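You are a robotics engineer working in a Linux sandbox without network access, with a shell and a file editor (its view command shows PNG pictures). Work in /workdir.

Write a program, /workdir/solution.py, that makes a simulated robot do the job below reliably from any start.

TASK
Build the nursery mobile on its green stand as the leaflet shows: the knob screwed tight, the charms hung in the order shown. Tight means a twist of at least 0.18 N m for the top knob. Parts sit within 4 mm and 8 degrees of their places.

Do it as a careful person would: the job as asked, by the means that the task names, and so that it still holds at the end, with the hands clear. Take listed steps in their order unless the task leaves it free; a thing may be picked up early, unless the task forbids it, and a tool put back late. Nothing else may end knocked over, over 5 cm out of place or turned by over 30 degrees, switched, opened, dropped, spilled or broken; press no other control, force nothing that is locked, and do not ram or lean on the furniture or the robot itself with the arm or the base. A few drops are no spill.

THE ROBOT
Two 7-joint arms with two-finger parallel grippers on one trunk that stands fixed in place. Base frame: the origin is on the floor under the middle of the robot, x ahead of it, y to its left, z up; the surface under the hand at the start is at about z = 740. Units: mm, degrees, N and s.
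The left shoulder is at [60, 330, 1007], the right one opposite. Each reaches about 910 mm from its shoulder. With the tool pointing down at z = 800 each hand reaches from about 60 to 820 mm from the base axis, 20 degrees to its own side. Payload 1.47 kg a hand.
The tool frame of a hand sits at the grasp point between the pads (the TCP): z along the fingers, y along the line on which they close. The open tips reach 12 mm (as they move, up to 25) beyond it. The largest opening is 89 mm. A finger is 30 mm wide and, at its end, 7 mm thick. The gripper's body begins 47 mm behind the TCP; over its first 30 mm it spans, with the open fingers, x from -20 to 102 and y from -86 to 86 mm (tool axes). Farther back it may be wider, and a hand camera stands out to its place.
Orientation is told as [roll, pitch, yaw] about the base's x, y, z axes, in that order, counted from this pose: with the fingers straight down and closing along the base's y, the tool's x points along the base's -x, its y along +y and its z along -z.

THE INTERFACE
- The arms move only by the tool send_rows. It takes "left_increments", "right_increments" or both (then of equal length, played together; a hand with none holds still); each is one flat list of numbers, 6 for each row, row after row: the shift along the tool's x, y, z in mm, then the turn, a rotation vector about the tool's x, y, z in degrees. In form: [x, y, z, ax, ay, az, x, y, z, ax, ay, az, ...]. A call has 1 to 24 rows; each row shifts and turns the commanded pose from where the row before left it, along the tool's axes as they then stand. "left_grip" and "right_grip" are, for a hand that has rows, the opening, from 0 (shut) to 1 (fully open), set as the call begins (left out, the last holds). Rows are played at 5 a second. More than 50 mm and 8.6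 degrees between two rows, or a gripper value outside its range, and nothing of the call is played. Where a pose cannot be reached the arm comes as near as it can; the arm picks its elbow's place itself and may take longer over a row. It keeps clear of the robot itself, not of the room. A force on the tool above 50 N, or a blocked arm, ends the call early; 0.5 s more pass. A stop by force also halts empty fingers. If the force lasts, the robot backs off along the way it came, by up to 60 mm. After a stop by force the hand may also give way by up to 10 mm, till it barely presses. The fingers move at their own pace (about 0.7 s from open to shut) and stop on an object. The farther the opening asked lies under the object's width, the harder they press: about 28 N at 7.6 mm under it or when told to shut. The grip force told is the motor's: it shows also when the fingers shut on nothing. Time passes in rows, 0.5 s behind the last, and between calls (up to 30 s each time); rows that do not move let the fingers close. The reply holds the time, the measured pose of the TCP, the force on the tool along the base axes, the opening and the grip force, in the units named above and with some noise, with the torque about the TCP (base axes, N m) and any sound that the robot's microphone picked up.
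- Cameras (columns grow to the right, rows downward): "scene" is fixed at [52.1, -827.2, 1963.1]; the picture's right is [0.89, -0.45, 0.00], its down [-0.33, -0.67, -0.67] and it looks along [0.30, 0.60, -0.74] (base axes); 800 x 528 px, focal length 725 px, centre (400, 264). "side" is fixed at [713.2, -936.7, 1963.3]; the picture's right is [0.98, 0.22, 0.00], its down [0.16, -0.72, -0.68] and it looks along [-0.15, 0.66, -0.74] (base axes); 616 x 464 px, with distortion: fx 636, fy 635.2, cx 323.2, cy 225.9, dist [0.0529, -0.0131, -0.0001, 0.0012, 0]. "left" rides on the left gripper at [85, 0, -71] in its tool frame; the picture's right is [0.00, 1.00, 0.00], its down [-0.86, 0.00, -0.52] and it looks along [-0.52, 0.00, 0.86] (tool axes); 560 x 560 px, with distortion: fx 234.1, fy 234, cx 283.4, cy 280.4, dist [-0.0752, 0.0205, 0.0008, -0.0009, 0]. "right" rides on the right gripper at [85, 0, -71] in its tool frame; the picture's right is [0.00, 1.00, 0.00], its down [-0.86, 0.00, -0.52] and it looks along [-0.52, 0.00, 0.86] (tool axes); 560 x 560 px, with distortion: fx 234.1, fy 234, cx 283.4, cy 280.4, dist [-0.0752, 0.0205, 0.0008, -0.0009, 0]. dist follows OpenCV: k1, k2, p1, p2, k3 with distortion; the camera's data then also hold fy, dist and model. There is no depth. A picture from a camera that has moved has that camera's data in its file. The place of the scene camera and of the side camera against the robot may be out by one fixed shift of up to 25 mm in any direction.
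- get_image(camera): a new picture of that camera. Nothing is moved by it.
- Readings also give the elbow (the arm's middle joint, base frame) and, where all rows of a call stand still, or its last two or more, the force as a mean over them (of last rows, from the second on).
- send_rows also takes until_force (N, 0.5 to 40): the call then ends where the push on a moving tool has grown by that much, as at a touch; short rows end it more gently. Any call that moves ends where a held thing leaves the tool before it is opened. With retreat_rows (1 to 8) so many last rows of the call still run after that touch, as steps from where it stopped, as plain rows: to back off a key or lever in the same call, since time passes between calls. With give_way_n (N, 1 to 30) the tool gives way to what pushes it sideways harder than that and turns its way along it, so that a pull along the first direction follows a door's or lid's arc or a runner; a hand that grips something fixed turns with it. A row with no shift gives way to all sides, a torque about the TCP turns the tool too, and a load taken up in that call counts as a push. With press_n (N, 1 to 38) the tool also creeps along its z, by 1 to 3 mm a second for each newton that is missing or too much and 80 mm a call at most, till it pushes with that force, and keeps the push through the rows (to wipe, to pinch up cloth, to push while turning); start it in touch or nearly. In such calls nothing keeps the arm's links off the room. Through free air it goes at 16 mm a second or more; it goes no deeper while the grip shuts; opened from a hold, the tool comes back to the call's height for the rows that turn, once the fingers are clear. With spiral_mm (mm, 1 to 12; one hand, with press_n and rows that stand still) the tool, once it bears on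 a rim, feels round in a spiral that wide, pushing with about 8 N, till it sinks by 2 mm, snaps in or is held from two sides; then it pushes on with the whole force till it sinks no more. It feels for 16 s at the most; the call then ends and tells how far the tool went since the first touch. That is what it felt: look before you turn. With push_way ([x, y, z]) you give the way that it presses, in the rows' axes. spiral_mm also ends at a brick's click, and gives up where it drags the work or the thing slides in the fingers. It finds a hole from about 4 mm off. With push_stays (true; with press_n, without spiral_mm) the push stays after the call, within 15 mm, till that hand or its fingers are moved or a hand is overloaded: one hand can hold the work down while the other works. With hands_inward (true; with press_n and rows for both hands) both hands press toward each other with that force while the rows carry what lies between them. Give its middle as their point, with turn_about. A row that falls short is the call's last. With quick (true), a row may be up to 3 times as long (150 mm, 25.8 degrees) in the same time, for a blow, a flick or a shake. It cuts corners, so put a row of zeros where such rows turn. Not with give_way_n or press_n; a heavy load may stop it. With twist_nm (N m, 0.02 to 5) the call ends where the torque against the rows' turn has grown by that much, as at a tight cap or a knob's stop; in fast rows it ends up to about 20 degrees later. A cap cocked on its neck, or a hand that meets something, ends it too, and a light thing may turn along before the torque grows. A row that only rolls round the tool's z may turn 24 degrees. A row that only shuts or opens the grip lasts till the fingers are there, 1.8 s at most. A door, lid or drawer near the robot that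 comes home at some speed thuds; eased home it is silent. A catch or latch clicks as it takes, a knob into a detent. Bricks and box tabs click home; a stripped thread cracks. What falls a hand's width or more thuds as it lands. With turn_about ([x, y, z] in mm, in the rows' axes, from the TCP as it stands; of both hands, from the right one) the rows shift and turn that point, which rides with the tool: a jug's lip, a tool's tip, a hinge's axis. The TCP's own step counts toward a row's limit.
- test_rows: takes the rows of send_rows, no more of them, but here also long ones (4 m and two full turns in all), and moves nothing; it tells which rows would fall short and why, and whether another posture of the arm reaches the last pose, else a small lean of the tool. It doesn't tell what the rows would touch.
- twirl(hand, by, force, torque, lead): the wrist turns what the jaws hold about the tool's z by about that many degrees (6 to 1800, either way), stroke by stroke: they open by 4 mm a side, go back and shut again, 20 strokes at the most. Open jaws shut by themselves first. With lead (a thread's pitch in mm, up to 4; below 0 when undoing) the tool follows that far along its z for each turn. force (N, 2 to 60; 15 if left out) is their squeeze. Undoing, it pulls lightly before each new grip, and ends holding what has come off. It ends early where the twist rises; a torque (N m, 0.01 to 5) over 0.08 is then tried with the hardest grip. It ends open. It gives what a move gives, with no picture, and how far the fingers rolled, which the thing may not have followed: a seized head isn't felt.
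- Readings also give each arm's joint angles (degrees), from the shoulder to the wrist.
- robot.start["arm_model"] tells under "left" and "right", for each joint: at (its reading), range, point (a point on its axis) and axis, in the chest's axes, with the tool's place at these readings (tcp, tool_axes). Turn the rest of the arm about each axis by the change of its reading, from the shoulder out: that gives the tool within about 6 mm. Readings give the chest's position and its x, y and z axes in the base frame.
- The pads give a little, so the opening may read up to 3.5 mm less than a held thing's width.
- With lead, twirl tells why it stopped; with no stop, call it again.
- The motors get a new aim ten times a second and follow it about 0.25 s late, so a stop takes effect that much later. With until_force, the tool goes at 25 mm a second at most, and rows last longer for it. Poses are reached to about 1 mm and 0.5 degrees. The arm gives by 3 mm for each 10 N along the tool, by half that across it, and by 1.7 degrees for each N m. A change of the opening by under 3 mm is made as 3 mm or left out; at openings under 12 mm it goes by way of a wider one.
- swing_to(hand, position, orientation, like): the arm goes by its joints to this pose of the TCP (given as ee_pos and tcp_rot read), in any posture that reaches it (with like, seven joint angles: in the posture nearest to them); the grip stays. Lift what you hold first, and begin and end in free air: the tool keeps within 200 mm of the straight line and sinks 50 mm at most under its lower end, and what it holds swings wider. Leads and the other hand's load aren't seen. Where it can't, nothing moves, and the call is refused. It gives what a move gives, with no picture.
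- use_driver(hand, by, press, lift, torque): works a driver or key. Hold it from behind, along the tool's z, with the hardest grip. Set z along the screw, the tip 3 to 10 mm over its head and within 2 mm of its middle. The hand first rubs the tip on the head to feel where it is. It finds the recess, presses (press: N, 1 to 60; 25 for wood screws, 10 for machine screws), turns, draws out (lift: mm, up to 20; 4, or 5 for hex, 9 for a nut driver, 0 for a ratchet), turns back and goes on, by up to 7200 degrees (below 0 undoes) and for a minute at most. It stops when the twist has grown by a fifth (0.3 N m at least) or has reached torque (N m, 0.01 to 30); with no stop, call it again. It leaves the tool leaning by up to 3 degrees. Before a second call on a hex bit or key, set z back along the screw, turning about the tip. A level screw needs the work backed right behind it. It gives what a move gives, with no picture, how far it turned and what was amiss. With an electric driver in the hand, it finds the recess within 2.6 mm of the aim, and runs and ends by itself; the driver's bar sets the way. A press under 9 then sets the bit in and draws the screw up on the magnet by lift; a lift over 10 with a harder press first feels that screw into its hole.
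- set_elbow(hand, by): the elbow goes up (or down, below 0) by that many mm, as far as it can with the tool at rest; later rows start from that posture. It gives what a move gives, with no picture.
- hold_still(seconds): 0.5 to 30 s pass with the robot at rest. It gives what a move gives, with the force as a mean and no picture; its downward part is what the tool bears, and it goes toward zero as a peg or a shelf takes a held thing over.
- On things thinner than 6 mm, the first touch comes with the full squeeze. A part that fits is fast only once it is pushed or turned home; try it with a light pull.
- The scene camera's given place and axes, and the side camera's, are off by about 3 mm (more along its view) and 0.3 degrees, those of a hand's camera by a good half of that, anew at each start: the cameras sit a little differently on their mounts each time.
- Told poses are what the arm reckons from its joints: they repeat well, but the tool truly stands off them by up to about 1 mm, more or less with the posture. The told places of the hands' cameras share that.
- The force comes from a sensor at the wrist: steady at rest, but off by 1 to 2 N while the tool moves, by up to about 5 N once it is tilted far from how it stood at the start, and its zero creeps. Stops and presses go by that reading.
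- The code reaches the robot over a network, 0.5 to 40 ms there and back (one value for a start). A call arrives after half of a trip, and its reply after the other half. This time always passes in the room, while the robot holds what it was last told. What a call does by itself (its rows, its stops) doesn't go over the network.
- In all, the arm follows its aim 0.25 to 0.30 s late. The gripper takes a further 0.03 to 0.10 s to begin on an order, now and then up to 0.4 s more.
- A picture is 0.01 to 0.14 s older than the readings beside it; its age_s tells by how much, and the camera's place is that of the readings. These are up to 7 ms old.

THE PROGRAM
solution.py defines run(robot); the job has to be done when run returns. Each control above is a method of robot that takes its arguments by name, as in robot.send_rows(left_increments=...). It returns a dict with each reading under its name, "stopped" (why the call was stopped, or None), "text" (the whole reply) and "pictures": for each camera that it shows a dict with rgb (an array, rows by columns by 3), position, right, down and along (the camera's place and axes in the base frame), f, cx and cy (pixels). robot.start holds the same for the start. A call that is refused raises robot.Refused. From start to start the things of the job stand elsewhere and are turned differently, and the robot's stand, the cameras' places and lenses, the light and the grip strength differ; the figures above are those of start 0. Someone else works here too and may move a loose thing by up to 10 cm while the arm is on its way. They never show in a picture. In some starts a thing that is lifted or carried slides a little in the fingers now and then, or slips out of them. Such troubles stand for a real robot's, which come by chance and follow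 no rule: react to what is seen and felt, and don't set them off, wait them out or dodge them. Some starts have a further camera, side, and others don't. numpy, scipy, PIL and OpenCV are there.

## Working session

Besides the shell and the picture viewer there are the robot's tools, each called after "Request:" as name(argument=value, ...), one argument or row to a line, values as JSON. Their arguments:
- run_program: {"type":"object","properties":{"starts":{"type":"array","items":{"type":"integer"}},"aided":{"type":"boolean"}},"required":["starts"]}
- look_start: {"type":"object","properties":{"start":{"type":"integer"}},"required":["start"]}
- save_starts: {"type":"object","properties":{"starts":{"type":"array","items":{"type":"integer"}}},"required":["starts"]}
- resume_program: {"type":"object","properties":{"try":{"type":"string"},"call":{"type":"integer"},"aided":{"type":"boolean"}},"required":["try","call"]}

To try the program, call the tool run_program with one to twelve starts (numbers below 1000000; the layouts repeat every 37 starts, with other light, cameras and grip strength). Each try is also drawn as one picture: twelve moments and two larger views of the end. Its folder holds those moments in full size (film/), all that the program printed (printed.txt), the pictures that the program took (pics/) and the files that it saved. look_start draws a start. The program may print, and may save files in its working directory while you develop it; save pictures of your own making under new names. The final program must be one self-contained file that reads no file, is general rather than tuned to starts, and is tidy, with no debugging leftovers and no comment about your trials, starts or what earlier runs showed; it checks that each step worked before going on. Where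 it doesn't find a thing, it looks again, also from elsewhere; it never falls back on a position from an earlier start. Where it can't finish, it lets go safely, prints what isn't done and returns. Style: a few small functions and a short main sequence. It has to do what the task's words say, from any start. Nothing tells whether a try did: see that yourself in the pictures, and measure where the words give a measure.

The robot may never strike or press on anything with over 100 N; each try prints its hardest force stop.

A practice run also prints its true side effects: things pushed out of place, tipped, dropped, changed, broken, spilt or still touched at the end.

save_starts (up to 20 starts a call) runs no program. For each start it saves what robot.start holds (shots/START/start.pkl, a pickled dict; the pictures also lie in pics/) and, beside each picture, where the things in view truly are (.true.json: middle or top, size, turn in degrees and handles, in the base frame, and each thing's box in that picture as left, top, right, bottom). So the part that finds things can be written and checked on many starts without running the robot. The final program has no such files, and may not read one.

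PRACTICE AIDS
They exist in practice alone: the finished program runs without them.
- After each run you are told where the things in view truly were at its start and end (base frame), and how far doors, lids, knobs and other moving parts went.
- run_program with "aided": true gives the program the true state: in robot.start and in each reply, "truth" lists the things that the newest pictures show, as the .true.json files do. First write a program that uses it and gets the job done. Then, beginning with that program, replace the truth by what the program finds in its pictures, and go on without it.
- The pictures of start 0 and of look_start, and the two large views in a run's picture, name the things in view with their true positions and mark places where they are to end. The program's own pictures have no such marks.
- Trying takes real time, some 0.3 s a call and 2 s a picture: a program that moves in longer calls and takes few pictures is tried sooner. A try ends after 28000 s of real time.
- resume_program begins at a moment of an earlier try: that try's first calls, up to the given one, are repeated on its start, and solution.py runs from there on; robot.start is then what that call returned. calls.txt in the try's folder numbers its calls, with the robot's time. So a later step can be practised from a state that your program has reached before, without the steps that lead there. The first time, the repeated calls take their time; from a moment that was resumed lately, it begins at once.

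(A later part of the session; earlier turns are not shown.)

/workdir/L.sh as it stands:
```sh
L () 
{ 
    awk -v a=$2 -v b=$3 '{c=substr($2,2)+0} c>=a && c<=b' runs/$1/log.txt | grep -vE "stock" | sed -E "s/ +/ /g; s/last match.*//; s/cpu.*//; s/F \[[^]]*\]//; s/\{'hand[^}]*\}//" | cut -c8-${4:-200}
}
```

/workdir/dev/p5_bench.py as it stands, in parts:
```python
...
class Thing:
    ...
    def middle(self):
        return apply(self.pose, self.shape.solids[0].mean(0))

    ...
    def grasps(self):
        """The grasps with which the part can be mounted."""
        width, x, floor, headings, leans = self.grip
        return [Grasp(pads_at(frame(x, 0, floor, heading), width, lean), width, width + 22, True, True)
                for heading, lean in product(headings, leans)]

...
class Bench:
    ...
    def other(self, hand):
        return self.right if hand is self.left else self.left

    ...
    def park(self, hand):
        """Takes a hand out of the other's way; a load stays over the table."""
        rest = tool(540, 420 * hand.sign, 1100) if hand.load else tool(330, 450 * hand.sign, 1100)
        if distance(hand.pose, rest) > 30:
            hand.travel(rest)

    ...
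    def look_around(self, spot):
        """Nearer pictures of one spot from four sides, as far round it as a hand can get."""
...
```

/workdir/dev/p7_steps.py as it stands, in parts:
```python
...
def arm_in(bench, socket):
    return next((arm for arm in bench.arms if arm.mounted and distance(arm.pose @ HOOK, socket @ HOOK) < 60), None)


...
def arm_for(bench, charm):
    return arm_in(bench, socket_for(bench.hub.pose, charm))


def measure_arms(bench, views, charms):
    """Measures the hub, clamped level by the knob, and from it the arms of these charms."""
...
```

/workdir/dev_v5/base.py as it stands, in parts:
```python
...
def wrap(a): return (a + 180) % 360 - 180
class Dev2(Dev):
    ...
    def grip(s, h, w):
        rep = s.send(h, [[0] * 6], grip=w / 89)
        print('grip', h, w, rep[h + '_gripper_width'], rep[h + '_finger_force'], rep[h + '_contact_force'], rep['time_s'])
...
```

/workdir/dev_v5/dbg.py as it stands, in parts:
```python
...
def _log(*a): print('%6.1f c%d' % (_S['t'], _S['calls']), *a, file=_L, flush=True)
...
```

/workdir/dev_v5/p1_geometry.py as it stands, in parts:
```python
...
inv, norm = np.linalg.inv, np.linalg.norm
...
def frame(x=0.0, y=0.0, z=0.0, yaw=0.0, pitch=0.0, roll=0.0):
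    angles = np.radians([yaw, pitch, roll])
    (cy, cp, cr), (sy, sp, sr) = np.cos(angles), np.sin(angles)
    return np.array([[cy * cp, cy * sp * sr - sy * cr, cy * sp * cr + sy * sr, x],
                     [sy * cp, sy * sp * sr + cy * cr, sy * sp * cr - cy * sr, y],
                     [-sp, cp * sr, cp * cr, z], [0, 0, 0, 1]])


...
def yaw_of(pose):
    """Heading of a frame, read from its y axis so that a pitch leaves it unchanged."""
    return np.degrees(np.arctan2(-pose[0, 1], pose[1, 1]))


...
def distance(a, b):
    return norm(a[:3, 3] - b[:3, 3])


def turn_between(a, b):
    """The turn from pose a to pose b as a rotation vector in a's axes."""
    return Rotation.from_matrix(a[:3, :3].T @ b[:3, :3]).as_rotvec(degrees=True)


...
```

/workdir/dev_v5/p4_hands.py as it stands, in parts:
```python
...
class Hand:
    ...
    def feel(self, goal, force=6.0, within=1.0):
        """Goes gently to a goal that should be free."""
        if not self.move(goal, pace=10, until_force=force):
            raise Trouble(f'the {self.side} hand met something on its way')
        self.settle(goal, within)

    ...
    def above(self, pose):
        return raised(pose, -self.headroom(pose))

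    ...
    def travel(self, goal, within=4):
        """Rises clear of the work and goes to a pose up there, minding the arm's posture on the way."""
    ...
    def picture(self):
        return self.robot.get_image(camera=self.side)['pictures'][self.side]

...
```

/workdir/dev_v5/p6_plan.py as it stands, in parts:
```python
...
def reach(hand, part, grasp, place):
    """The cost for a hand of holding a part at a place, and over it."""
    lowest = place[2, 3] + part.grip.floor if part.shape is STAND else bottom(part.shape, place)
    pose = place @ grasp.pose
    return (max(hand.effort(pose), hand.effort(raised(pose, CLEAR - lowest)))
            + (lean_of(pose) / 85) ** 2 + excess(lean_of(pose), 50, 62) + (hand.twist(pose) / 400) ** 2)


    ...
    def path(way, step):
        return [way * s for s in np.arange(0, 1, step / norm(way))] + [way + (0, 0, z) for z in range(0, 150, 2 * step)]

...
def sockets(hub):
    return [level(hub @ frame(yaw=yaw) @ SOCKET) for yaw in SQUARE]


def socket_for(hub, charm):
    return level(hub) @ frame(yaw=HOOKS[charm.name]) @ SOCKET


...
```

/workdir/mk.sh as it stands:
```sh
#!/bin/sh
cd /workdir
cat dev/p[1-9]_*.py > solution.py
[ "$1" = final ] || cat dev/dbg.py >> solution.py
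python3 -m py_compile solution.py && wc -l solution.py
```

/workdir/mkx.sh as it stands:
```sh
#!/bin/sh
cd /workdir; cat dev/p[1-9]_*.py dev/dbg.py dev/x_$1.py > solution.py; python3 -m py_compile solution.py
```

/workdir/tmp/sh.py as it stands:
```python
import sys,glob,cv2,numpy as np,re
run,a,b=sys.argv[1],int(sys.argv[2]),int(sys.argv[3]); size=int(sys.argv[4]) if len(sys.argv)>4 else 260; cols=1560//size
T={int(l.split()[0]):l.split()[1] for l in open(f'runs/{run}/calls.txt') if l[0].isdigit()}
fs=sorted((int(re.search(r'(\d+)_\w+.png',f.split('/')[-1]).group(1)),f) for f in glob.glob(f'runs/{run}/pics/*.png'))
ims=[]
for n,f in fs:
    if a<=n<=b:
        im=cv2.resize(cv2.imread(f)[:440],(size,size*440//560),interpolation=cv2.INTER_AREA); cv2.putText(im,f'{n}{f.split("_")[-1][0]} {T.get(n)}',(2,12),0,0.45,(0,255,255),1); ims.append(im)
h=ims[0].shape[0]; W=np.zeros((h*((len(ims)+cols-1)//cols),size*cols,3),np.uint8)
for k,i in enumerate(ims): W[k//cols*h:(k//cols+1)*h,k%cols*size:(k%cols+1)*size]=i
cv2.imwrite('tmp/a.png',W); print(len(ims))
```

```bash
cd /workdir && . ./L.sh; L 042_start94 425 600 190 | grep -vE "set_elbow|search"; L 042_start94 760 770 190; L 042_start108 538 546 190
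```

```text
c445 LOCATE #72 star [ 459.2 -387.5 758.6 143.7 -86.1 -92.5]
c445 plan star [ 459.2 -387.5 758.6 143.7 -86.1 -92.5] right PINCH lean 40 twist 87 
c454 refit #73 star score 0.91 [ 459.2 -388.1 758.6 143.8 -86.1 -92.5] d [-0. -0.3 0.5 -0. -0. 0.1]
c461 grip right w 2.9 of 3 at [ 468.6 -376.1 783.9 51.1 -39.9 180. ] exact
c462 LAYDOWN star [497.6 290.8 748. 143.8 -86.1 -92.5]
c463 send_rows right {} [ 442.8 -334. 998.2]  w 0.0 J [ 3 -32 -19 149 36 49 -87] stopped in row 7 (right hand): the held thing left the tool; the commanded pose is now the
c463 SOUND ['heard: thud']
c463 TROUBLE #73 ('the star has slipped out of the fingers',) ['lay_down', 'travel', 'move', 'send'] 
c500 LOCATE #83 star [ 440.9 -318.3 753.4 149.4 -0.4 -112.5]
c500 plan star [ 440.9 -318.3 753.4 -30.6 0.4 112.5] right PINCH lean 0 twist 59 
c506 refit #84 star score 0.65 [ 441.1 -318.8 753.4 -30. 0.4 112.5] d [ 0.4 0.1 0.3 -0.3 0.6 -0. ]
c514 grip right w 16.1 of 16 at [ 436.8 -326. 767.6 60.1 0. 179.9] exact
c515 LAYDOWN star [ 660. -170.3 753.6 60. 0.4 112.5]
c523 send_rows right {'until_force': 3.5} [ 667.9 -174.4 764.5]  w 0.0 J [ 9 45 6 87 -6 49 -132] stopped in row 5 (right hand): the held thing left the tool; the commanded pose is now
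c523 TROUBLE #84 ('the star has slipped out of the fingers',) ['lay_down', 'lower', 'move', 'send'] 
c567 LOCATE #94 star [ 552.4 -108.3 752.2 -121.4 -1.8 -104.5]
c567 plan star [ 552.4 -108.3 752.2 58.6 1.8 104.5] left PINCH lean 20 twist 13 
c578 refit #95 star score 0.69 [ 553.6 -108.4 752.2 60.1 1.8 104.5] d [ 0.6 0.3 1. -0.4 1.4 -0.1]
c586 grip left w 2.9 of 3 at [533.7 -97.3 778.9 -30.5 -19.9 180. ] exact
c587 HANDOVER left begins
c597 refit #97 star score 0.83 [ 563.4 -1.2 1069.5 13.4 1. 68.3] d [ 0. -0.1 1. 5.3 -0.7 0.5]
c768 refit #119 hub score 0.95 [651.6 64.6 890. 24.1 -0. 0. ] d [-0.2 0.1 0. 0.7 -0. 0. ]
c768 refit #119 arm score 0.84 [ 634.9 57.2 912. -156.2 -0. -0. ] d [ 0.2 0.1 0. -0.2 -0. -0. ]
c768 refit #119 arm score 0.83 [644.1 81. 912. 120.6 0. -0. ] d [-0. 0.2 -0. 6.6 0. -0. ]
c768 refit #119 arm score 0.91 [668.3 72. 912. 24. -0. 0. ] d [ 0.3 -0.1 0. -0.1 -0. 0. ]
c768 refit #119 arm score 0.94 [658.7 48. 912. -65.1 -0. 0. ] d [ 0.1 -0.3 0. 0.8 -0. 0. ]
c769 TRUTH mobile sta [652.0, 65.0, 835.0] 55.0 mobile hub [652.0, 65.0, 901.0] -66.0 mobile arm [616.0, 130.0, 908.0] 120.0 mobile arm [721.0, 95.0, 908.0] 24.0 mobile arm [584.0, 35
c544 refit #78 hub score 0.91 [561.4 207.6 890. 36.1 0. -0. ] d [-0.1 0. -0. 0.8 0. -0. ]
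c544 refit #78 arm score 0.80 [ 546.6 197. 912. -143.7 0. 0. ] d [ 0.2 -0.1 -0. 0.3 0. 0. ]
c544 refit #78 arm score 0.77 [550.6 222.1 912. 132. 0. 0. ] d [ 0. 0.2 -0. 5.9 0. 0. ]
c544 refit #78 arm score 0.82 [576.2 218.2 912. 36.7 0. -0. ] d [ 0.2 -0.1 -0. 0.6 0. -0. ]
c544 refit #78 arm score 0.87 [572.2 192.9 912. -53.5 0. -0. ] d [ 0.2 0. -0. 0.4 0. -0. ]
c545 TRUTH mobile sta [560.0, 208.0, 835.0] 173.0 mobile hub [561.0, 208.0, 901.0] 36.0 mobile arm [512.0, 264.0, 908.0] 132.0 mobile arm [621.0, 252.0, 908.0] 37.0 mobile arm [500.0,
```

```bash
cd /workdir && python3 - <<'E'
import sys; sys.path.insert(0,'dev'); from ed import sub
sub('p7','''def inspect(bench):
    """Looks at the mobile from all sides and tells if it is right; a charm out of its place counts as not hung."""
    views = bench.look_around(bench.hub.middle())
    measure_arms(bench, views, bench.charms)
''','''def align_arm(bench, arm, socket):
    """Takes out the play of an arm in its socket by shutting the fingers on its bar."""
    place = socket @ frame(20)
    hand, grasp = min(product(bench.hands, arm.grasps()), key=lambda hold: reach(hold[0], arm, hold[1], place))
    bench.park(bench.other(hand))
    hand.grip(50)
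    hand.travel(hand.above(place @ grasp.pose))
    hand.feel(place @ grasp.pose, force=3.5, within=0.4)
    hand.grip(0)
    hand.grip(50)


def true_up(bench):
    """Looks at the mobile from all sides and aligns arms that stand askew; returns the last views."""
    for rounds_left in (2, 1, 0):
        views = bench.look_around(bench.hub.middle())
        measure_arms(bench, views, bench.charms)
        askew = [s for s in sockets(bench.hub.pose) if norm(turn_between(s, arm_in(bench, s).pose)) > 2.2]
        if not askew or not rounds_left:
            return views
        for socket in askew:
            align_arm(bench, arm_in(bench, socket), socket)


def inspect(bench):
    """Tells whether the mobile is right; a charm out of its place counts as not hung."""
    views = true_up(bench)
''')
E
cat > dev/x_turn.py <<'E'

_inspect = inspect; _done = []; _rng = np.random.default_rng()
def _truth(hand):
    hand.picture(); _log('  TRUTH', *['%s %s' % (t['name'][:10], t['yaw']) for t in _S['truth'] if t['name'].startswith('mobile') or t['name'].endswith('charm')])
_align = align_arm
def align_arm(bench, arm, socket):
    _log('ALIGN', wrap(yaw_of(arm.pose) - yaw_of(socket))); _align(bench, arm, socket)
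def inspect(bench):
    ok = _inspect(bench)
    if ok and not _done:
        _done.append(1)
        for charm in bench.charms:
            _log('FIXTURE', charm.name)
            _align(bench, arm_for(bench, charm), socket_for(bench.hub.pose, charm) @ frame(yaw=_rng.choice([-6, -4, 4, 6])))
        ok = _inspect(bench)
    _truth(min(bench.hands, key=lambda h: distance(h.pose, bench.hub.pose)))
    return ok
E
./mkx.sh turn
```

```text
(no output)
```

Request:
run_program(
  starts=[109,102,98],
  aided=true,
)

```text
start 109: the program ran to its end; ended at 1028 s after 624 calls; force stops 0; side effects: none; picture: runs/043_start109/film.png
truly, at the start (base frame, mm): mobile stand middle [753.0, 92.0, 835.0], turned -4.0 degrees; mobile hub middle [546.0, 94.0, 751.0], turned -24.0 degrees; mobile arm middle [640.0, 446.0, 766.0], turned 0.0 degrees; mobile arm middle [640.0, 396.0, 766.0], turned 0.0 degrees; mobile arm middle [640.0, 346.0, 766.0], turned 0.0 degrees; mobile arm middle [639.0, 296.0, 766.0], turned 0.0 degrees; star charm middle [696.0, -232.0, 828.0], turned -76.0 degrees; cloud charm middle [664.0, -104.0, 832.0], turned -76.0 degrees; moon charm middle [711.0, -296.0, 827.0], turned -76.0 degrees; heart charm middle [680.0, -168.0, 827.0], turned -76.0 degrees; top knob middle [594.0, 181.0, 756.0], turned -101.0 degrees; parts board middle [641.0, 371.0, 755.0], turned -90.0 degrees; end knob middle [560.0, -676.0, 761.0], turned 28.0 degrees; knob rest middle [560.0, -710.0, 747.0], turned -90.0 degrees; ribbon rod middle [675.0, -709.0, 766.0], turned 90.0 degrees
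truly, at the end (base frame, mm): mobile stand middle [660.0, 138.0, 835.0], turned -2.0 degrees; mobile hub middle [660.0, 138.0, 901.0], turned -60.0 degrees; mobile arm middle [623.0, 203.0, 908.0], turned 120.0 degrees; mobile arm middle [724.0, 177.0, 908.0], turned 32.0 degrees; mobile arm middle [595.0, 101.0, 908.0], turned -150.0 degrees; mobile arm middle [698.0, 74.0, 908.0], turned -59.0 degrees; star charm middle [722.0, 35.0, 883.0], turned -56.0 degrees; cloud charm middle [762.0, 201.0, 887.0], turned -58.0 degrees; moon charm middle [601.0, 243.0, 882.0], turned -62.0 degrees; heart charm middle [556.0, 79.0, 882.0], turned -61.0 degrees; top knob middle [660.0, 138.0, 935.0], turned -66.0 degrees

start 102: the program ran to its end; ended at 1350 s after 854 calls; force stops 0; side effects: none; picture: runs/043_start102/film.png
truly, at the start (base frame, mm): mobile stand middle [536.0, -104.0, 835.0], turned 26.0 degrees; mobile hub middle [427.0, 60.0, 751.0], turned 99.0 degrees; mobile arm middle [625.0, 278.0, 766.0], turned 1.0 degrees; mobile arm middle [626.0, 228.0, 766.0], turned 1.0 degrees; mobile arm middle [627.0, 178.0, 766.0], turned 1.0 degrees; mobile arm middle [628.0, 128.0, 766.0], turned 1.0 degrees; star charm middle [570.0, -392.0, 828.0], turned -58.0 degrees; cloud charm middle [501.0, -279.0, 832.0], turned -58.0 degrees; moon charm middle [605.0, -447.0, 827.0], turned -58.0 degrees; heart charm middle [536.0, -335.0, 827.0], turned -58.0 degrees; top knob middle [606.0, 48.0, 756.0], turned 158.0 degrees; parts board middle [628.0, 203.0, 755.0], turned -89.0 degrees; charm stand middle [545.0, -369.0, 804.0], turned -148.0 degrees; nursery mobile leaflet middle [845.0, 212.0, 873.0], turned -94.0 degrees
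truly, at the end (base frame, mm): mobile stand middle [461.0, -59.0, 835.0], turned 24.0 degrees; mobile hub middle [461.0, -60.0, 901.0], turned 5.0 degrees; mobile arm middle [452.0, 15.0, 908.0], turned 97.0 degrees; mobile arm middle [535.0, -53.0, 908.0], turned 6.0 degrees; mobile arm middle [387.0, -66.0, 908.0], turned -175.0 degrees; mobile arm middle [469.0, -134.0, 908.0], turned -84.0 degrees; star charm middle [473.0, -179.0, 883.0], turned -82.0 degrees; cloud charm middle [579.0, -49.0, 887.0], turned -86.0 degrees; moon charm middle [448.0, 59.0, 882.0], turned -84.0 degrees; heart charm middle [341.0, -70.0, 882.0], turned -85.0 degrees; top knob middle [461.0, -59.0, 935.0], turned -141.0 degrees; charm stand middle [545.0, -369.0, 804.0], turned -148.0 degrees
the stand has not stayed in its place
the arm has slipped out of the fingers
the arm has slipped out of the fingers

start 98: the program ran to its end; ended at 1211 s after 747 calls; force stops 0; side effects: none; picture: runs/043_start98/film.png
truly, at the start (base frame, mm): mobile stand middle [656.0, 77.0, 835.0], turned 3.0 degrees; mobile hub middle [617.0, 274.0, 751.0], turned 74.0 degrees; mobile arm middle [705.0, 516.0, 766.0], turned -2.0 degrees; mobile arm middle [703.0, 466.0, 766.0], turned -2.0 degrees; mobile arm middle [701.0, 416.0, 766.0], turned -2.0 degrees; mobile arm middle [699.0, 366.0, 766.0], turned -2.0 degrees; star charm middle [569.0, -283.0, 828.0], turned -94.0 degrees; cloud charm middle [577.0, -151.0, 832.0], turned -94.0 degrees; moon charm middle [564.0, -348.0, 827.0], turned -94.0 degrees; heart charm middle [573.0, -217.0, 827.0], turned -94.0 degrees; top knob middle [539.0, 475.0, 756.0], turned -138.0 degrees; charm stand middle [561.0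, -249.0, 804.0], turned 176.0 degrees; parts board middle [703.0, 441.0, 755.0], turned -92.0 degrees
truly, at the end (base frame, mm): mobile stand middle [655.0, 79.0, 835.0], turned 0.0 degrees; mobile hub middle [655.0, 78.0, 901.0], turned 25.0 degrees; mobile arm middle [625.0, 147.0, 908.0], turned 114.0 degrees; mobile arm middle [723.0, 110.0, 908.0], turned 25.0 degrees; mobile arm middle [587.0, 47.0, 908.0], turned -155.0 degrees; mobile arm middle [686.0, 11.0, 908.0], turned -65.0 degrees; star charm middle [705.0, -28.0, 883.0], turned -63.0 degrees; cloud charm middle [763.0, 129.0, 887.0], turned -64.0 degrees; moon charm middle [607.0, 186.0, 882.0], turned -73.0 degrees; heart charm middle [548.0, 29.0, 882.0], turned -63.0 degrees; top knob middle [655.0, 79.0, 935.0], turned -118.0 degrees
the arm has slipped out of the fingers
the knob has slipped out of the fingers
```

```bash
cd /workdir && for s in 109 102 98; do echo == $s; grep -E "TRUTH|ALIGN|TROUBLE|blocked|EXC|FIXTURE h|plan .* 9[12][0-9]\. " runs/043_start$s/log.txt | sed -E 's/ +/ /g; s/mobile //g; s/ ch[a-z]*//g' | cut -c1-170; done
```

```text
== 109
 874.4 c521 FIXTURE heart
 960.0 c581 ALIGN 3.851048707227534
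 976.1 c589 ALIGN 4.666252019942107
1013.5 c621 TRUTH sta -2.0 hub -60.0 arm 120.0 arm 32.0 arm -150.0 arm -59.0 star -56.0 cloud -58.0 moon -62.0 heart -61.0
== 102
 102.5 c73 TROUBLE #16 ('the stand has not stayed in its place',) ['build', 'set_stand', 'confirm'] last match 0.09
 383.8 c268 TROUBLE #45 ('the arm has slipped out of the fingers',) ['look_at', 'travel', 'move', 'send'] last match 0.90
 479.1 c325 TROUBLE #56 ('the arm has slipped out of the fingers',) ['lay_down', 'travel', 'move', 'send'] last match 0.19
1115.6 c692 FIXTURE heart
1238.8 c779 ALIGN 5.03712351400921
1291.6 c819 TRUTH sta 24.0 hub 5.0 arm 97.0 arm 6.0 arm -175.0 arm -84.0 star -82.0 cloud -86.0 moon -77.0 heart -85.0
1333.8 c851 TRUTH sta 24.0 hub 5.0 arm 97.0 arm 6.0 arm -175.0 arm -84.0 star -82.0 cloud -86.0 moon -84.0 heart -85.0
== 98
 283.2 c199 TROUBLE #33 ('the arm has slipped out of the fingers',) ['look_at', 'travel', 'move', 'send'] last match 0.95
 417.9 c287 TROUBLE #50 ('the knob has slipped out of the fingers',) ['look_at', 'travel', 'move', 'send'] last match 0.72
 978.0 c590 TRUTH sta 1.0 hub 26.0 arm 116.0 arm 27.0 arm -154.0 arm -64.0 star -62.0 cloud -63.0 moon -58.0 heart -63.0
1021.3 c619 FIXTURE heart
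1106.7 c677 ALIGN 6.3898288131108245
1123.7 c687 ALIGN -3.28389423384192
1138.8 c696 ALIGN 5.339201609096449
1165.3 c721 ALIGN -2.2190057012385296
1194.6 c744 TRUTH sta 0.0 hub 25.0 arm 114.0 arm 25.0 arm -155.0 arm -65.0 star -63.0 cloud -64.0 moon -73.0 heart -63.0
```

```bash
cd /workdir && grep -E "moon" runs/043_start98/log.txt | grep -vE "stock|TRUTH" | sed -E 's/ +/ /g' | cut -c1-170; . ./L.sh; n=$(grep -E "plan moon" runs/043_start98/log.txt | head -1 | awk '{print substr($2,2)}'); L 043_start98 $((n+20)) $((n+48)) 170;  grep -E "refit.*(moon|star|heart|cloud)" runs/043_start102/log.txt | tail -8 | sed -E 's/ +/ /g' | cut -c1-170
```

```text
 795.7 c451 plan moon [ 562. -346.6 865. -3.8 0. 0. ] right proper lean 35 twist -3 cpu 0.1
 799.3 c455 refit #75 moon score 1.00 [ 563.6 -348.5 865. -3.8 0. 0. ] d [ 1.7 -1.8 -0. -0. -0. -0. ]
 803.8 c458 refit #76 moon score 1.00 [ 564.3 -348. 865. -3.8 0. 0. ] d [ 0.6 0.6 -0. -0. 0. 0. ]
 832.7 c478 load #78 moon w 15.7 sup 0.98 d [-1. 0.1 -0.6 0.1 6.3 -0.1]
 847.6 c491 refit #79 moon score 1.00 [602.4 187.6 919.9 26.2 -1.4 1.7] d [ 0.7 1. -0.1 -0. -1.4 1.7]
 978.0 c589 refit #93 moon score 0.69 [602.8 185.7 919.8 32.8 0.1 0.1] d [ 0.5 1.3 -0.2 7.5 0.1 0.1]
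 993.6 c594 refit #95 moon score 0.97 [602.8 186. 919.8 32.8 0.1 0.1] d [ 0.2 0.2 -0. 0. -0. 0. ]
1008.7 c608 refit #96 moon score 1.00 [602.3 183.8 919.8 25.3 0.2 1.4] d [-0.7 -0.2 -0.2 0. 0.2 1.4]
1021.3 c619 refit #100 moon score 0.78 [602.6 183.7 919.7 23.8 -0. 0.4] d [-0.4 -0.8 -0.3 -2. -0. 0.4]
1047.2 c630 FIXTURE moon
1194.6 c743 refit #112 moon score 0.80 [607.4 185.7 919.7 18.5 0. 0.4] d [-0. -2.6 -0.3 -4.7 0. 0.4]
c474 refit #77 hub score 0.91 [655.5 78.6 890. 26.3 -0. 0. ] d [-1.6 -0.6 0. 0.1 -0. 0. ]
c474 refit #77 arm score 0.86 [647.4 94.8 912. 116.2 -0. -0. ] d [ 0.2 0.1 0. -0.1 -0. -0. ]
c478 load #78 moon w 15.7 sup 0.98 d [-1. 0.1 -0.6 0.1 6.3 -0.1]
c487 send_rows right {'until_force': 3.5} [590.5 180. 953.2]  w 15.7 J [ 41 32 4 91 -40 22 51] stopped in row 12 (right hand): the force on the tool changed by as 
c487 lower -0.0
c491 refit #79 moon score 1.00 [602.4 187.6 919.9 26.2 -1.4 1.7] d [ 0.7 1. -0.1 -0. -1.4 1.7]
c491 plan cloud [ 575.3 -149. 865. -3.8 0. 0. ] left proper lean 45 twist 64 
c496 set_elbow right  [ 330.7 -449.7 1100.3]  w 33.6 J [ -6 -36 -12 126 -7 89 -16] 
1291.6 c818 refit #119 cloud score 0.71 [579.9 -50.2 920. 3.4 0.7 0.3] d [-1. -0.7 0. -2. 0.7 0.3]
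1291.6 c818 refit #119 star score 0.78 [ 473. -180. 919.8 8. -0.1 0.3] d [-0.4 0. -0.2 2.1 -0.1 0.3]
1309.5 c824 refit #121 moon score 0.97 [447.4 59.4 919.8 13. 0.2 0.3] d [-1.1 0.4 -0. -0. -0. -0. ]
1324.1 c838 refit #122 moon score 1.00 [448.8 58.7 920. 6.8 -0.7 1. ] d [ 1.1 -0.5 0. -0. -0.7 1. ]
1333.8 c850 refit #126 heart score 0.84 [340.7 -69.9 920.1 5.7 -0. -0.3] d [-0.6 0.1 0.1 1.2 -0. -0.3]
1333.8 c850 refit #126 moon score 0.73 [449.1 58.4 919.8 7.3 0.2 0.4] d [ 1.2 -0.5 -0.2 0.6 0.2 0.4]
1333.8 c850 refit #126 cloud score 0.72 [579.7 -50.3 920.1 3.7 0.5 0.2] d [-1.1 -0.6 0.1 -1.8 0.5 0.2]
1333.8 c850 refit #126 star score 0.79 [ 472.7 -179.9 919.9 7.8 -0.2 0.1] d [-0.5 0.4 -0.1 1.8 -0.2 0.1]
```

```bash
cd /workdir && python3 - <<'E'
import sys; sys.path.insert(0,'dev'); from ed import sub
sub('p7','''        charm.mounted = distance(charm.pose, place) < 3.5 and norm(turn_between(charm.pose, place)) < 5.5
''','''        turn = max(norm(turn_between(charm.pose, pose)) for pose in (place, bench.hub.pose))
        charm.mounted = distance(charm.pose, place) < 3.5 and turn < 4.8
''')
E
./mk.sh final && rm -rf dev_v6 && cp -r dev dev_v6 && python3 - <<'E'
import ast,re
src=open('/workdir/solution.py').read(); t=ast.parse(src)
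names=[n.name for n in ast.walk(t) if isinstance(n,(ast.FunctionDef,ast.ClassDef))]+[x.id for n in t.body if isinstance(n,ast.Assign) for tg in n.targets for x in ast.walk(tg) if isinstance(x,ast.Name)]
print('unused:',[n for n in names if len(re.findall(r'\b'+n+r'\b',src))<2])
E
```

```text
1714 solution.py
unused: ['run']
```

Request:
run_program(
  starts=[118,119,120,121,122,123,124,125,126,127],
)

```text
start 118: the program ran to its end; ended at 773 s after 476 calls; force stops 0; side effects: none; picture: runs/044_start118/film.png
truly, at the start (base frame, mm): mobile stand middle [610.0, 14.0, 835.0], turned -172.0 degrees; mobile hub middle [446.0, -20.0, 751.0], turned -112.0 degrees; mobile arm middle [557.0, 519.0, 766.0], turned 9.0 degrees; mobile arm middle [565.0, 470.0, 766.0], turned 9.0 degrees; mobile arm middle [573.0, 420.0, 766.0], turned 9.0 degrees; mobile arm middle [581.0, 371.0, 766.0], turned 9.0 degrees; star charm middle [567.0, -279.0, 828.0], turned -78.0 degrees; cloud charm middle [540.0, -150.0, 832.0], turned -78.0 degrees; moon charm middle [581.0, -343.0, 827.0], turned -78.0 degrees; heart charm middle [553.0, -215.0, 827.0], turned -78.0 degrees; top knob middle [762.0, 109.0, 756.0], turned -148.0 degrees; parts board middle [571.0, 445.0, 755.0], turned -81.0 degrees; charm stand middle [550.0, -249.0, 804.0], turned -168.0 degrees; nursery mobile leaflet middle [952.0, 301.0, 873.0], turned -83.0 degrees
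truly, at the end (base frame, mm): mobile stand middle [488.0, 96.0, 835.0], turned -175.0 degrees; mobile hub middle [489.0, 96.0, 901.0], turned -79.0 degrees; mobile arm middle [474.0, 170.0, 908.0], turned 102.0 degrees; mobile arm middle [562.0, 111.0, 908.0], turned 11.0 degrees; mobile arm middle [415.0, 82.0, 908.0], turned -169.0 degrees; mobile arm middle [503.0, 23.0, 908.0], turned -78.0 degrees; star charm middle [512.0, -21.0, 883.0], turned -79.0 degrees; cloud charm middle [606.0, 119.0, 887.0], turned -78.0 degrees; moon charm middle [465.0, 214.0, 882.0], turned -78.0 degrees; heart charm middle [369.0, 74.0, 882.0], turned -79.0 degrees; top knob middle [488.0, 96.0, 935.0], turned -59.0 degrees; parts board middle [571.0, 445.0, 755.0], turned -81.0 degrees; end knob middle [510.0, -676.0, 761.0], turned 28.0 degrees; charm stand middle [550.0, -249.0, 804.0], turned -168.0 degrees

start 119: the program ran to its end; ended at 767 s after 456 calls; force stops 0; side effects: none; picture: runs/044_start119/film.png
truly, at the start (base frame, mm): mobile stand middle [616.0, -97.0, 835.0], turned 163.0 degrees; mobile hub middle [657.0, 83.0, 751.0], turned 29.0 degrees; mobile arm middle [584.0, 335.0, 766.0], turned 20.0 degrees; mobile arm middle [602.0, 288.0, 766.0], turned 20.0 degrees; mobile arm middle [619.0, 241.0, 766.0], turned 20.0 degrees; mobile arm middle [637.0, 194.0, 766.0], turned 20.0 degrees; star charm middle [567.0, -421.0, 828.0], turned -62.0 degrees; cloud charm middle [506.0, -305.0, 832.0], turned -62.0 degrees; moon charm middle [598.0, -479.0, 827.0], turned -62.0 degrees; heart charm middle [537.0, -363.0, 827.0], turned -62.0 degrees; top knob middle [448.0, 220.0, 756.0], turned -156.0 degrees; parts board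 middle [612.0, 265.0, 755.0], turned -70.0 degrees; charm stand middle [543.0, -397.0, 804.0], turned -152.0 degrees
truly, at the end (base frame, mm): mobile stand middle [615.0, -100.0, 835.0], turned 160.0 degrees; mobile hub middle [616.0, -100.0, 901.0], turned 12.0 degrees; mobile arm middle [599.0, -28.0, 908.0], turned 103.0 degrees; mobile arm middle [689.0, -85.0, 908.0], turned 12.0 degrees; mobile arm middle [543.0, -117.0, 908.0], turned -167.0 degrees; mobile arm middle [632.0, -174.0, 908.0], turned -77.0 degrees; star charm middle [642.0, -218.0, 883.0], turned -78.0 degrees; cloud charm middle [733.0, -74.0, 887.0], turned -77.0 degrees; moon charm middle [589.0, 17.0, 882.0], turned -78.0 degrees; heart charm middle [498.0, -128.0, 882.0], turned -77.0 degrees; top knob middle [615.0, -100.0, 935.0], turned 166.0 degrees; charm stand middle [543.0, -397.0, 804.0], turned -152.0 degrees

start 120: the program ran to its end; ended at 858 s after 489 calls; force stops 0; side effects: none; picture: runs/044_start120/film.png
truly, at the start (base frame, mm): mobile stand middle [623.0, 58.0, 835.0], turned 2.0 degrees; mobile hub middle [513.0, 189.0, 751.0], turned -21.0 degrees; mobile arm middle [705.0, 429.0, 766.0], turned -9.0 degrees; mobile arm middle [697.0, 380.0, 766.0], turned -9.0 degrees; mobile arm middle [689.0, 330.0, 766.0], turned -9.0 degrees; mobile arm middle [682.0, 281.0, 766.0], turned -9.0 degrees; star charm middle [561.0, -274.0, 828.0], turned -97.0 degrees; cloud charm middle [578.0, -143.0, 832.0], turned -97.0 degrees; moon charm middle [552.0, -339.0, 827.0], turned -97.0 degrees; heart charm middle [569.0, -209.0, 827.0], turned -97.0 degrees; top knob middle [491.0, 316.0, 756.0], turned 116.0 degrees; charm stand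 middle [555.0, -240.0, 804.0], turned 173.0 degrees
truly, at the end (base frame, mm): mobile stand middle [623.0, 58.0, 835.0], turned 2.0 degrees; mobile hub middle [623.0, 58.0, 901.0], turned -64.0 degrees; mobile arm middle [589.0, 124.0, 908.0], turned 117.0 degrees; mobile arm middle [690.0, 91.0, 908.0], turned 27.0 degrees; mobile arm middle [556.0, 24.0, 909.0], turned -154.0 degrees; mobile arm middle [656.0, -9.0, 908.0], turned -63.0 degrees; star charm middle [676.0, -49.0, 883.0], turned -64.0 degrees; cloud charm middle [731.0, 111.0, 887.0], turned -66.0 degrees; moon charm middle [569.0, 166.0, 882.0], turned -64.0 degrees; heart charm middle [515.0, 4.0, 883.0], turned -64.0 degrees; top knob middle [623.0, 58.0, 935.0], turned 141.0 degrees
the fingers did not close on the hub

start 121: the program ran to its end; ended at 766 s after 468 calls; force stops 0; side effects: none; picture: runs/044_start121/film.png
truly, at the start (base frame, mm): mobile stand middle [714.0, 22.0, 835.0], turned 114.0 degrees; mobile hub middle [515.0, 218.0, 751.0], turned 58.0 degrees; mobile arm middle [667.0, 350.0, 766.0], turned 0.0 degrees; mobile arm middle [666.0, 300.0, 766.0], turned 0.0 degrees; mobile arm middle [666.0, 250.0, 766.0], turned 0.0 degrees; mobile arm middle [666.0, 200.0, 766.0], turned 0.0 degrees; star charm middle [617.0, -303.0, 828.0], turned -69.0 degrees; cloud charm middle [569.0, -180.0, 832.0], turned -69.0 degrees; moon charm middle [641.0, -364.0, 827.0], turned -69.0 degrees; heart charm middle [593.0, -242.0, 827.0], turned -69.0 degrees; top knob middle [637.0, 516.0, 756.0], turned -134.0 degrees; end knob middle [560.0, -676.0, 761.0], turned 28.0 degrees; knob rest middle [560.0, -710.0, 747.0], turned -90.0 degrees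; parts board middle [668.0, 275.0, 755.0], turned -90.0 degrees; ribbon rod middle [675.0, -709.0, 766.0], turned 90.0 degrees
truly, at the end (base frame, mm): mobile stand middle [595.0, 61.0, 835.0], turned 113.0 degrees; mobile hub middle [594.0, 61.0, 901.0], turned 23.0 degrees; mobile arm middle [565.0, 130.0, 908.0], turned 113.0 degrees; mobile arm middle [662.0, 92.0, 908.0], turned 25.0 degrees; mobile arm middle [526.0, 32.0, 908.0], turned -157.0 degrees; mobile arm middle [624.0, -8.0, 908.0], turned -67.0 degrees; star charm middle [641.0, -49.0, 883.0], turned -67.0 degrees; cloud charm middle [704.0, 111.0, 887.0], turned -66.0 degrees; moon charm middle [546.0, 174.0, 882.0], turned -67.0 degrees; heart charm middle [484.0, 15.0, 882.0], turned -66.0 degrees; top knob middle [595.0, 61.0, 935.0], turned -126.0 degrees

start 122: the program ran to its end; ended at 1130 s after 581 calls; force stops 0; side effects: none; picture: runs/044_start122/film.png
truly, at the start (base frame, mm): mobile stand middle [599.0, -49.0, 835.0], turned 154.0 degrees; mobile hub middle [565.0, 348.0, 751.0], turned -37.0 degrees; mobile arm middle [721.0, 398.0, 766.0], turned 7.0 degrees; mobile arm middle [728.0, 348.0, 766.0], turned 7.0 degrees; mobile arm middle [734.0, 299.0, 766.0], turned 7.0 degrees; mobile arm middle [741.0, 249.0, 766.0], turned 7.0 degrees; star charm middle [671.0, -391.0, 828.0], turned -108.0 degrees; cloud charm middle [712.0, -265.0, 832.0], turned -108.0 degrees; moon charm middle [651.0, -453.0, 827.0], turned -108.0 degrees; heart charm middle [692.0, -328.0, 827.0], turned -108.0 degrees; top knob middle [754.0, 9.0, 756.0], turned -89.0 degrees; charm stand middle [672.0, -356.0, 804.0], turned 162.0 degrees; parts board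 middle [732.0, 324.0, 755.0], turned -83.0 degrees
truly, at the end (base frame, mm): mobile stand middle [599.0, -49.0, 835.0], turned 154.0 degrees; mobile hub middle [567.0, 351.0, 751.0], turned -37.0 degrees; mobile arm middle [721.0, 398.0, 766.0], turned 7.0 degrees; mobile arm middle [728.0, 348.0, 766.0], turned 7.0 degrees; mobile arm middle [734.0, 299.0, 766.0], turned 7.0 degrees; mobile arm middle [741.0, 249.0, 766.0], turned 7.0 degrees; star charm middle [671.0, -391.0, 828.0], turned -108.0 degrees; cloud charm middle [712.0, -265.0, 832.0], turned -108.0 degrees; moon charm middle [651.0, -453.0, 827.0], turned -108.0 degrees; heart charm middle [692.0, -328.0, 827.0], turned -108.0 degrees; top knob middle [524.0, 224.0, 756.0], turned -142.0 degrees
the knob has slipped out of the fingers
the hub has slipped out of the fingers
the hub is not to be seen
the hub is not to be seen
the hub is not to be seen
the hub is not to be seen
the hub is not to be seen
the hub is not to be seen
the hub is not to be seen
the hub is not to be seen
not done: the hub is not in its place
not done: the arm is not in its place
not done: the arm is not in its place
not done: the arm is not in its place
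not done: the arm is not in its place
not done: the knob is not in its place
not done: the heart is not in its place
not done: the moon is not in its place
not done: the cloud is not in its place
not done: the star is not in its place
not done: the knob is not tight

start 123: the program ran to its end; ended at 846 s after 495 calls; force stops 0; side effects: none; picture: runs/044_start123/film.png
truly, at the start (base frame, mm): mobile stand middle [551.0, 57.0, 835.0], turned -20.0 degrees; mobile hub middle [616.0, 216.0, 751.0], turned -44.0 degrees; mobile arm middle [591.0, 465.0, 766.0], turned 0.0 degrees; mobile arm middle [591.0, 415.0, 766.0], turned 0.0 degrees; mobile arm middle [591.0, 365.0, 766.0], turned 0.0 degrees; mobile arm middle [591.0, 315.0, 766.0], turned 0.0 degrees; star charm middle [627.0, -302.0, 828.0], turned -105.0 degrees; cloud charm middle [660.0, -175.0, 832.0], turned -105.0 degrees; moon charm middle [610.0, -366.0, 827.0], turned -105.0 degrees; heart charm middle [643.0, -239.0, 827.0], turned -105.0 degrees; top knob middle [403.0, 116.0, 756.0], turned 54.0 degrees; end knob middle [460.0, -676.0, 761.0], turned 28.0 degrees; ribbon rod middle [575.0, -709.0, 766.0], turned 90.0 degrees; knob rest middle [460.0, -710.0, 747.0], turned -90.0 degrees; ribbon rod middle [645.0, -709.0, 766.0], turned 90.0 degrees; rod rest middle [610.0, -710.0, 750.0], turned -90.0 degrees
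truly, at the end (base frame, mm): mobile stand middle [550.0, 57.0, 835.0], turned -22.0 degrees; mobile hub middle [550.0, 56.0, 901.0], turned -74.0 degrees; mobile arm middle [528.0, 128.0, 908.0], turned 107.0 degrees; mobile arm middle [621.0, 78.0, 908.0], turned 17.0 degrees; mobile arm middle [477.0, 37.0, 908.0], turned -165.0 degrees; mobile arm middle [571.0, -15.0, 908.0], turned -73.0 degrees; star charm middle [585.0, -59.0, 883.0], turned -73.0 degrees; cloud charm middle [665.0, 92.0, 887.0], turned -73.0 degrees; moon charm middle [515.0, 173.0, 882.0], turned -74.0 degrees; heart charm middle [433.0, 25.0, 882.0], turned -73.0 degrees; top knob middle [550.0, 57.0, 935.0], turned 106.0 degrees; end knob middle [460.0, -676.0, 761.0], turned 28.0 degrees; parts board middle [593.0, 390.0, 755.0], turned -90.0 degrees

start 124: the program ran to its end; ended at 847 s after 524 calls; force stops 0; side effects: none; picture: runs/044_start124/film.png
truly, at the start (base frame, mm): mobile stand middle [777.0, 22.0, 835.0], turned 149.0 degrees; mobile hub middle [533.0, 23.0, 751.0], turned -54.0 degrees; mobile arm middle [777.0, 350.0, 766.0], turned -27.0 degrees; mobile arm middle [755.0, 305.0, 766.0], turned -27.0 degrees; mobile arm middle [732.0, 260.0, 766.0], turned -27.0 degrees; mobile arm middle [710.0, 216.0, 766.0], turned -27.0 degrees; star charm middle [539.0, -325.0, 828.0], turned -90.0 degrees; cloud charm middle [539.0, -193.0, 832.0], turned -90.0 degrees; moon charm middle [539.0, -390.0, 827.0], turned -90.0 degrees; heart charm middle [539.0, -259.0, 827.0], turned -90.0 degrees; top knob middle [515.0, 311.0, 756.0], turned -58.0 degrees; charm stand middle [529.0, -292.0, 804.0], turned -180.0 degrees; parts board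 middle [745.0, 282.0, 755.0], turned -117.0 degrees
truly, at the end (base frame, mm): mobile stand middle [620.0, 119.0, 835.0], turned 149.0 degrees; mobile hub middle [620.0, 119.0, 901.0], turned -62.0 degrees; mobile arm middle [686.0, 154.0, 908.0], turned 29.0 degrees; mobile arm middle [584.0, 184.0, 908.0], turned 120.0 degrees; mobile arm middle [656.0, 53.0, 908.0], turned -61.0 degrees; mobile arm middle [554.0, 83.0, 908.0], turned -151.0 degrees; star charm middle [678.0, 13.0, 883.0], turned -61.0 degrees; cloud charm middle [726.0, 176.0, 887.0], turned -61.0 degrees; moon charm middle [560.0, 223.0, 882.0], turned -59.0 degrees; heart charm middle [514.0, 61.0, 882.0], turned -61.0 degrees; top knob middle [620.0, 119.0, 935.0], turned -2.0 degrees; charm stand middle [529.0, -292.0, 804.0], turned -180.0 degrees

start 125: the program ran to its end; ended at 955 s after 555 calls; force stops 0; side effects: none; picture: runs/044_start125/film.png
truly, at the start (base frame, mm): mobile stand middle [718.0, 36.0, 835.0], turned 158.0 degrees; mobile hub middle [569.0, 103.0, 751.0], turned 169.0 degrees; mobile arm middle [697.0, 482.0, 766.0], turned -3.0 degrees; mobile arm middle [695.0, 432.0, 766.0], turned -3.0 degrees; mobile arm middle [692.0, 382.0, 766.0], turned -3.0 degrees; mobile arm middle [689.0, 332.0, 766.0], turned -3.0 degrees; star charm middle [726.0, -305.0, 828.0], turned -72.0 degrees; cloud charm middle [686.0, -180.0, 832.0], turned -72.0 degrees; moon charm middle [746.0, -368.0, 827.0], turned -72.0 degrees; heart charm middle [706.0, -243.0, 827.0], turned -72.0 degrees; top knob middle [596.0, 182.0, 756.0], turned 87.0 degrees
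truly, at the end (base frame, mm): mobile stand middle [538.0, -2.0, 835.0], turned 158.0 degrees; mobile hub middle [539.0, -2.0, 901.0], turned 94.0 degrees; mobile arm middle [532.0, 72.0, 908.0], turned 95.0 degrees; mobile arm middle [613.0, 3.0, 908.0], turned 4.0 degrees; mobile arm middle [464.0, -8.0, 908.0], turned -176.0 degrees; mobile arm middle [545.0, -77.0, 908.0], turned -85.0 degrees; star charm middle [549.0, -122.0, 883.0], turned -85.0 degrees; cloud charm middle [658.0, 7.0, 887.0], turned -86.0 degrees; moon charm middle [528.0, 119.0, 882.0], turned -84.0 degrees; heart charm middle [418.0, -12.0, 882.0], turned -85.0 degrees; top knob middle [538.0, -2.0, 935.0], turned 123.0 degrees
the stand is not where it should be

start 126: the program ran to its end; ended at 956 s after 576 calls; force stops 0; side effects: none; picture: runs/044_start126/film.png
truly, at the start (base frame, mm): mobile stand middle [699.0, 125.0, 835.0], turned -108.0 degrees; mobile hub middle [591.0, 295.0, 751.0], turned -155.0 degrees; mobile arm middle [740.0, 548.0, 766.0], turned -20.0 degrees; mobile arm middle [723.0, 501.0, 766.0], turned -20.0 degrees; mobile arm middle [706.0, 453.0, 766.0], turned -20.0 degrees; mobile arm middle [689.0, 406.0, 766.0], turned -20.0 degrees; star charm middle [527.0, -166.0, 828.0], turned -72.0 degrees; cloud charm middle [486.0, -40.0, 832.0], turned -72.0 degrees; moon charm middle [547.0, -228.0, 827.0], turned -72.0 degrees; heart charm middle [507.0, -103.0, 827.0], turned -72.0 degrees; top knob middle [523.0, 68.0, 756.0], turned 40.0 degrees; charm stand middle [507.0, -137.0, 804.0], turned -162.0 degrees
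truly, at the end (base frame, mm): mobile stand middle [669.0, 180.0, 835.0], turned -108.0 degrees; mobile hub middle [669.0, 180.0, 901.0], turned 122.0 degrees; mobile arm middle [628.0, 243.0, 908.0], turned 123.0 degrees; mobile arm middle [732.0, 220.0, 908.0], turned 32.0 degrees; mobile arm middle [606.0, 140.0, 908.0], turned -147.0 degrees; mobile arm middle [709.0, 117.0, 908.0], turned -57.0 degrees; star charm middle [734.0, 80.0, 883.0], turned -56.0 degrees; cloud charm middle [772.0, 245.0, 887.0], turned -57.0 degrees; moon charm middle [604.0, 281.0, 882.0], turned -55.0 degrees; heart charm middle [568.0, 116.0, 882.0], turned -58.0 degrees; top knob middle [669.0, 180.0, 935.0], turned 91.0 degrees; end knob middle [510.0, -626.0, 761.0], turned 28.0 degrees
the knob is not where it should be

start 127: the program ran to its end; ended at 955 s after 579 calls; force stops 0; side effects: none; picture: runs/044_start127/film.png
truly, at the start (base frame, mm): mobile stand middle [687.0, -30.0, 835.0], turned 70.0 degrees; mobile hub middle [513.0, -99.0, 751.0], turned 91.0 degrees; mobile arm middle [699.0, 401.0, 766.0], turned 5.0 degrees; mobile arm middle [703.0, 351.0, 766.0], turned 5.0 degrees; mobile arm middle [708.0, 301.0, 766.0], turned 5.0 degrees; mobile arm middle [713.0, 252.0, 766.0], turned 5.0 degrees; star charm middle [564.0, -373.0, 828.0], turned -88.0 degrees; cloud charm middle [558.0, -241.0, 832.0], turned -88.0 degrees; moon charm middle [567.0, -438.0, 827.0], turned -88.0 degrees; heart charm middle [561.0, -307.0, 827.0], turned -88.0 degrees; top knob middle [567.0, 277.0, 756.0], turned 20.0 degrees; charm stand middle [553.0, -340.0, 804.0], turned -178.0 degrees; parts board middle [707.0, 326.0, 755.0],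 turned -85.0 degrees
truly, at the end (base frame, mm): mobile stand middle [560.0, 21.0, 835.0], turned 71.0 degrees; mobile hub middle [560.0, 21.0, 901.0], turned 105.0 degrees; mobile arm middle [540.0, 93.0, 908.0], turned 106.0 degrees; mobile arm middle [632.0, 40.0, 908.0], turned 15.0 degrees; mobile arm middle [488.0, 2.0, 908.0], turned -165.0 degrees; mobile arm middle [580.0, -51.0, 908.0], turned -74.0 degrees; star charm middle [591.0, -94.0, 883.0], turned -74.0 degrees; cloud charm middle [675.0, 53.0, 887.0], turned -75.0 degrees; moon charm middle [527.0, 138.0, 882.0], turned -74.0 degrees; heart charm middle [443.0, -9.0, 882.0], turned -75.0 degrees; top knob middle [560.0, 21.0, 935.0], turned 49.0 degrees; charm stand middle [553.0, -340.0, 804.0], turned -178.0 degrees
the arm is not where it should be
the thread of the knob has not caught
```

```bash
cd /workdir && ls runs/044_start122/pics/*.png | sed 's/.*\///; s/_\(.\).*/\1/' | sort -n | head -70 | tr '\n' ' '; python3 tmp/sh.py 044_start122 30 215 222
```

```text
000l 000r 000s 000s 009l 012r 014r 018r 022l 026l 030l 033l 044l 049l 079r 082r 088l 092l 096l 099l 108l 111l 114l 117l 131r 162l 165l 168l 171l 175l 179l 203r 207r 212l 215l 218l 220l 228l 231l 234l 237l 241l 244l 247l 250l 258r 261r 266l 268l 271l 274l 281l 284l 287l 290l 294l 297l 300l 303l 311r 314r 319l 322l 326l 329l 335l 339l 342l 345l 349l 25
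```

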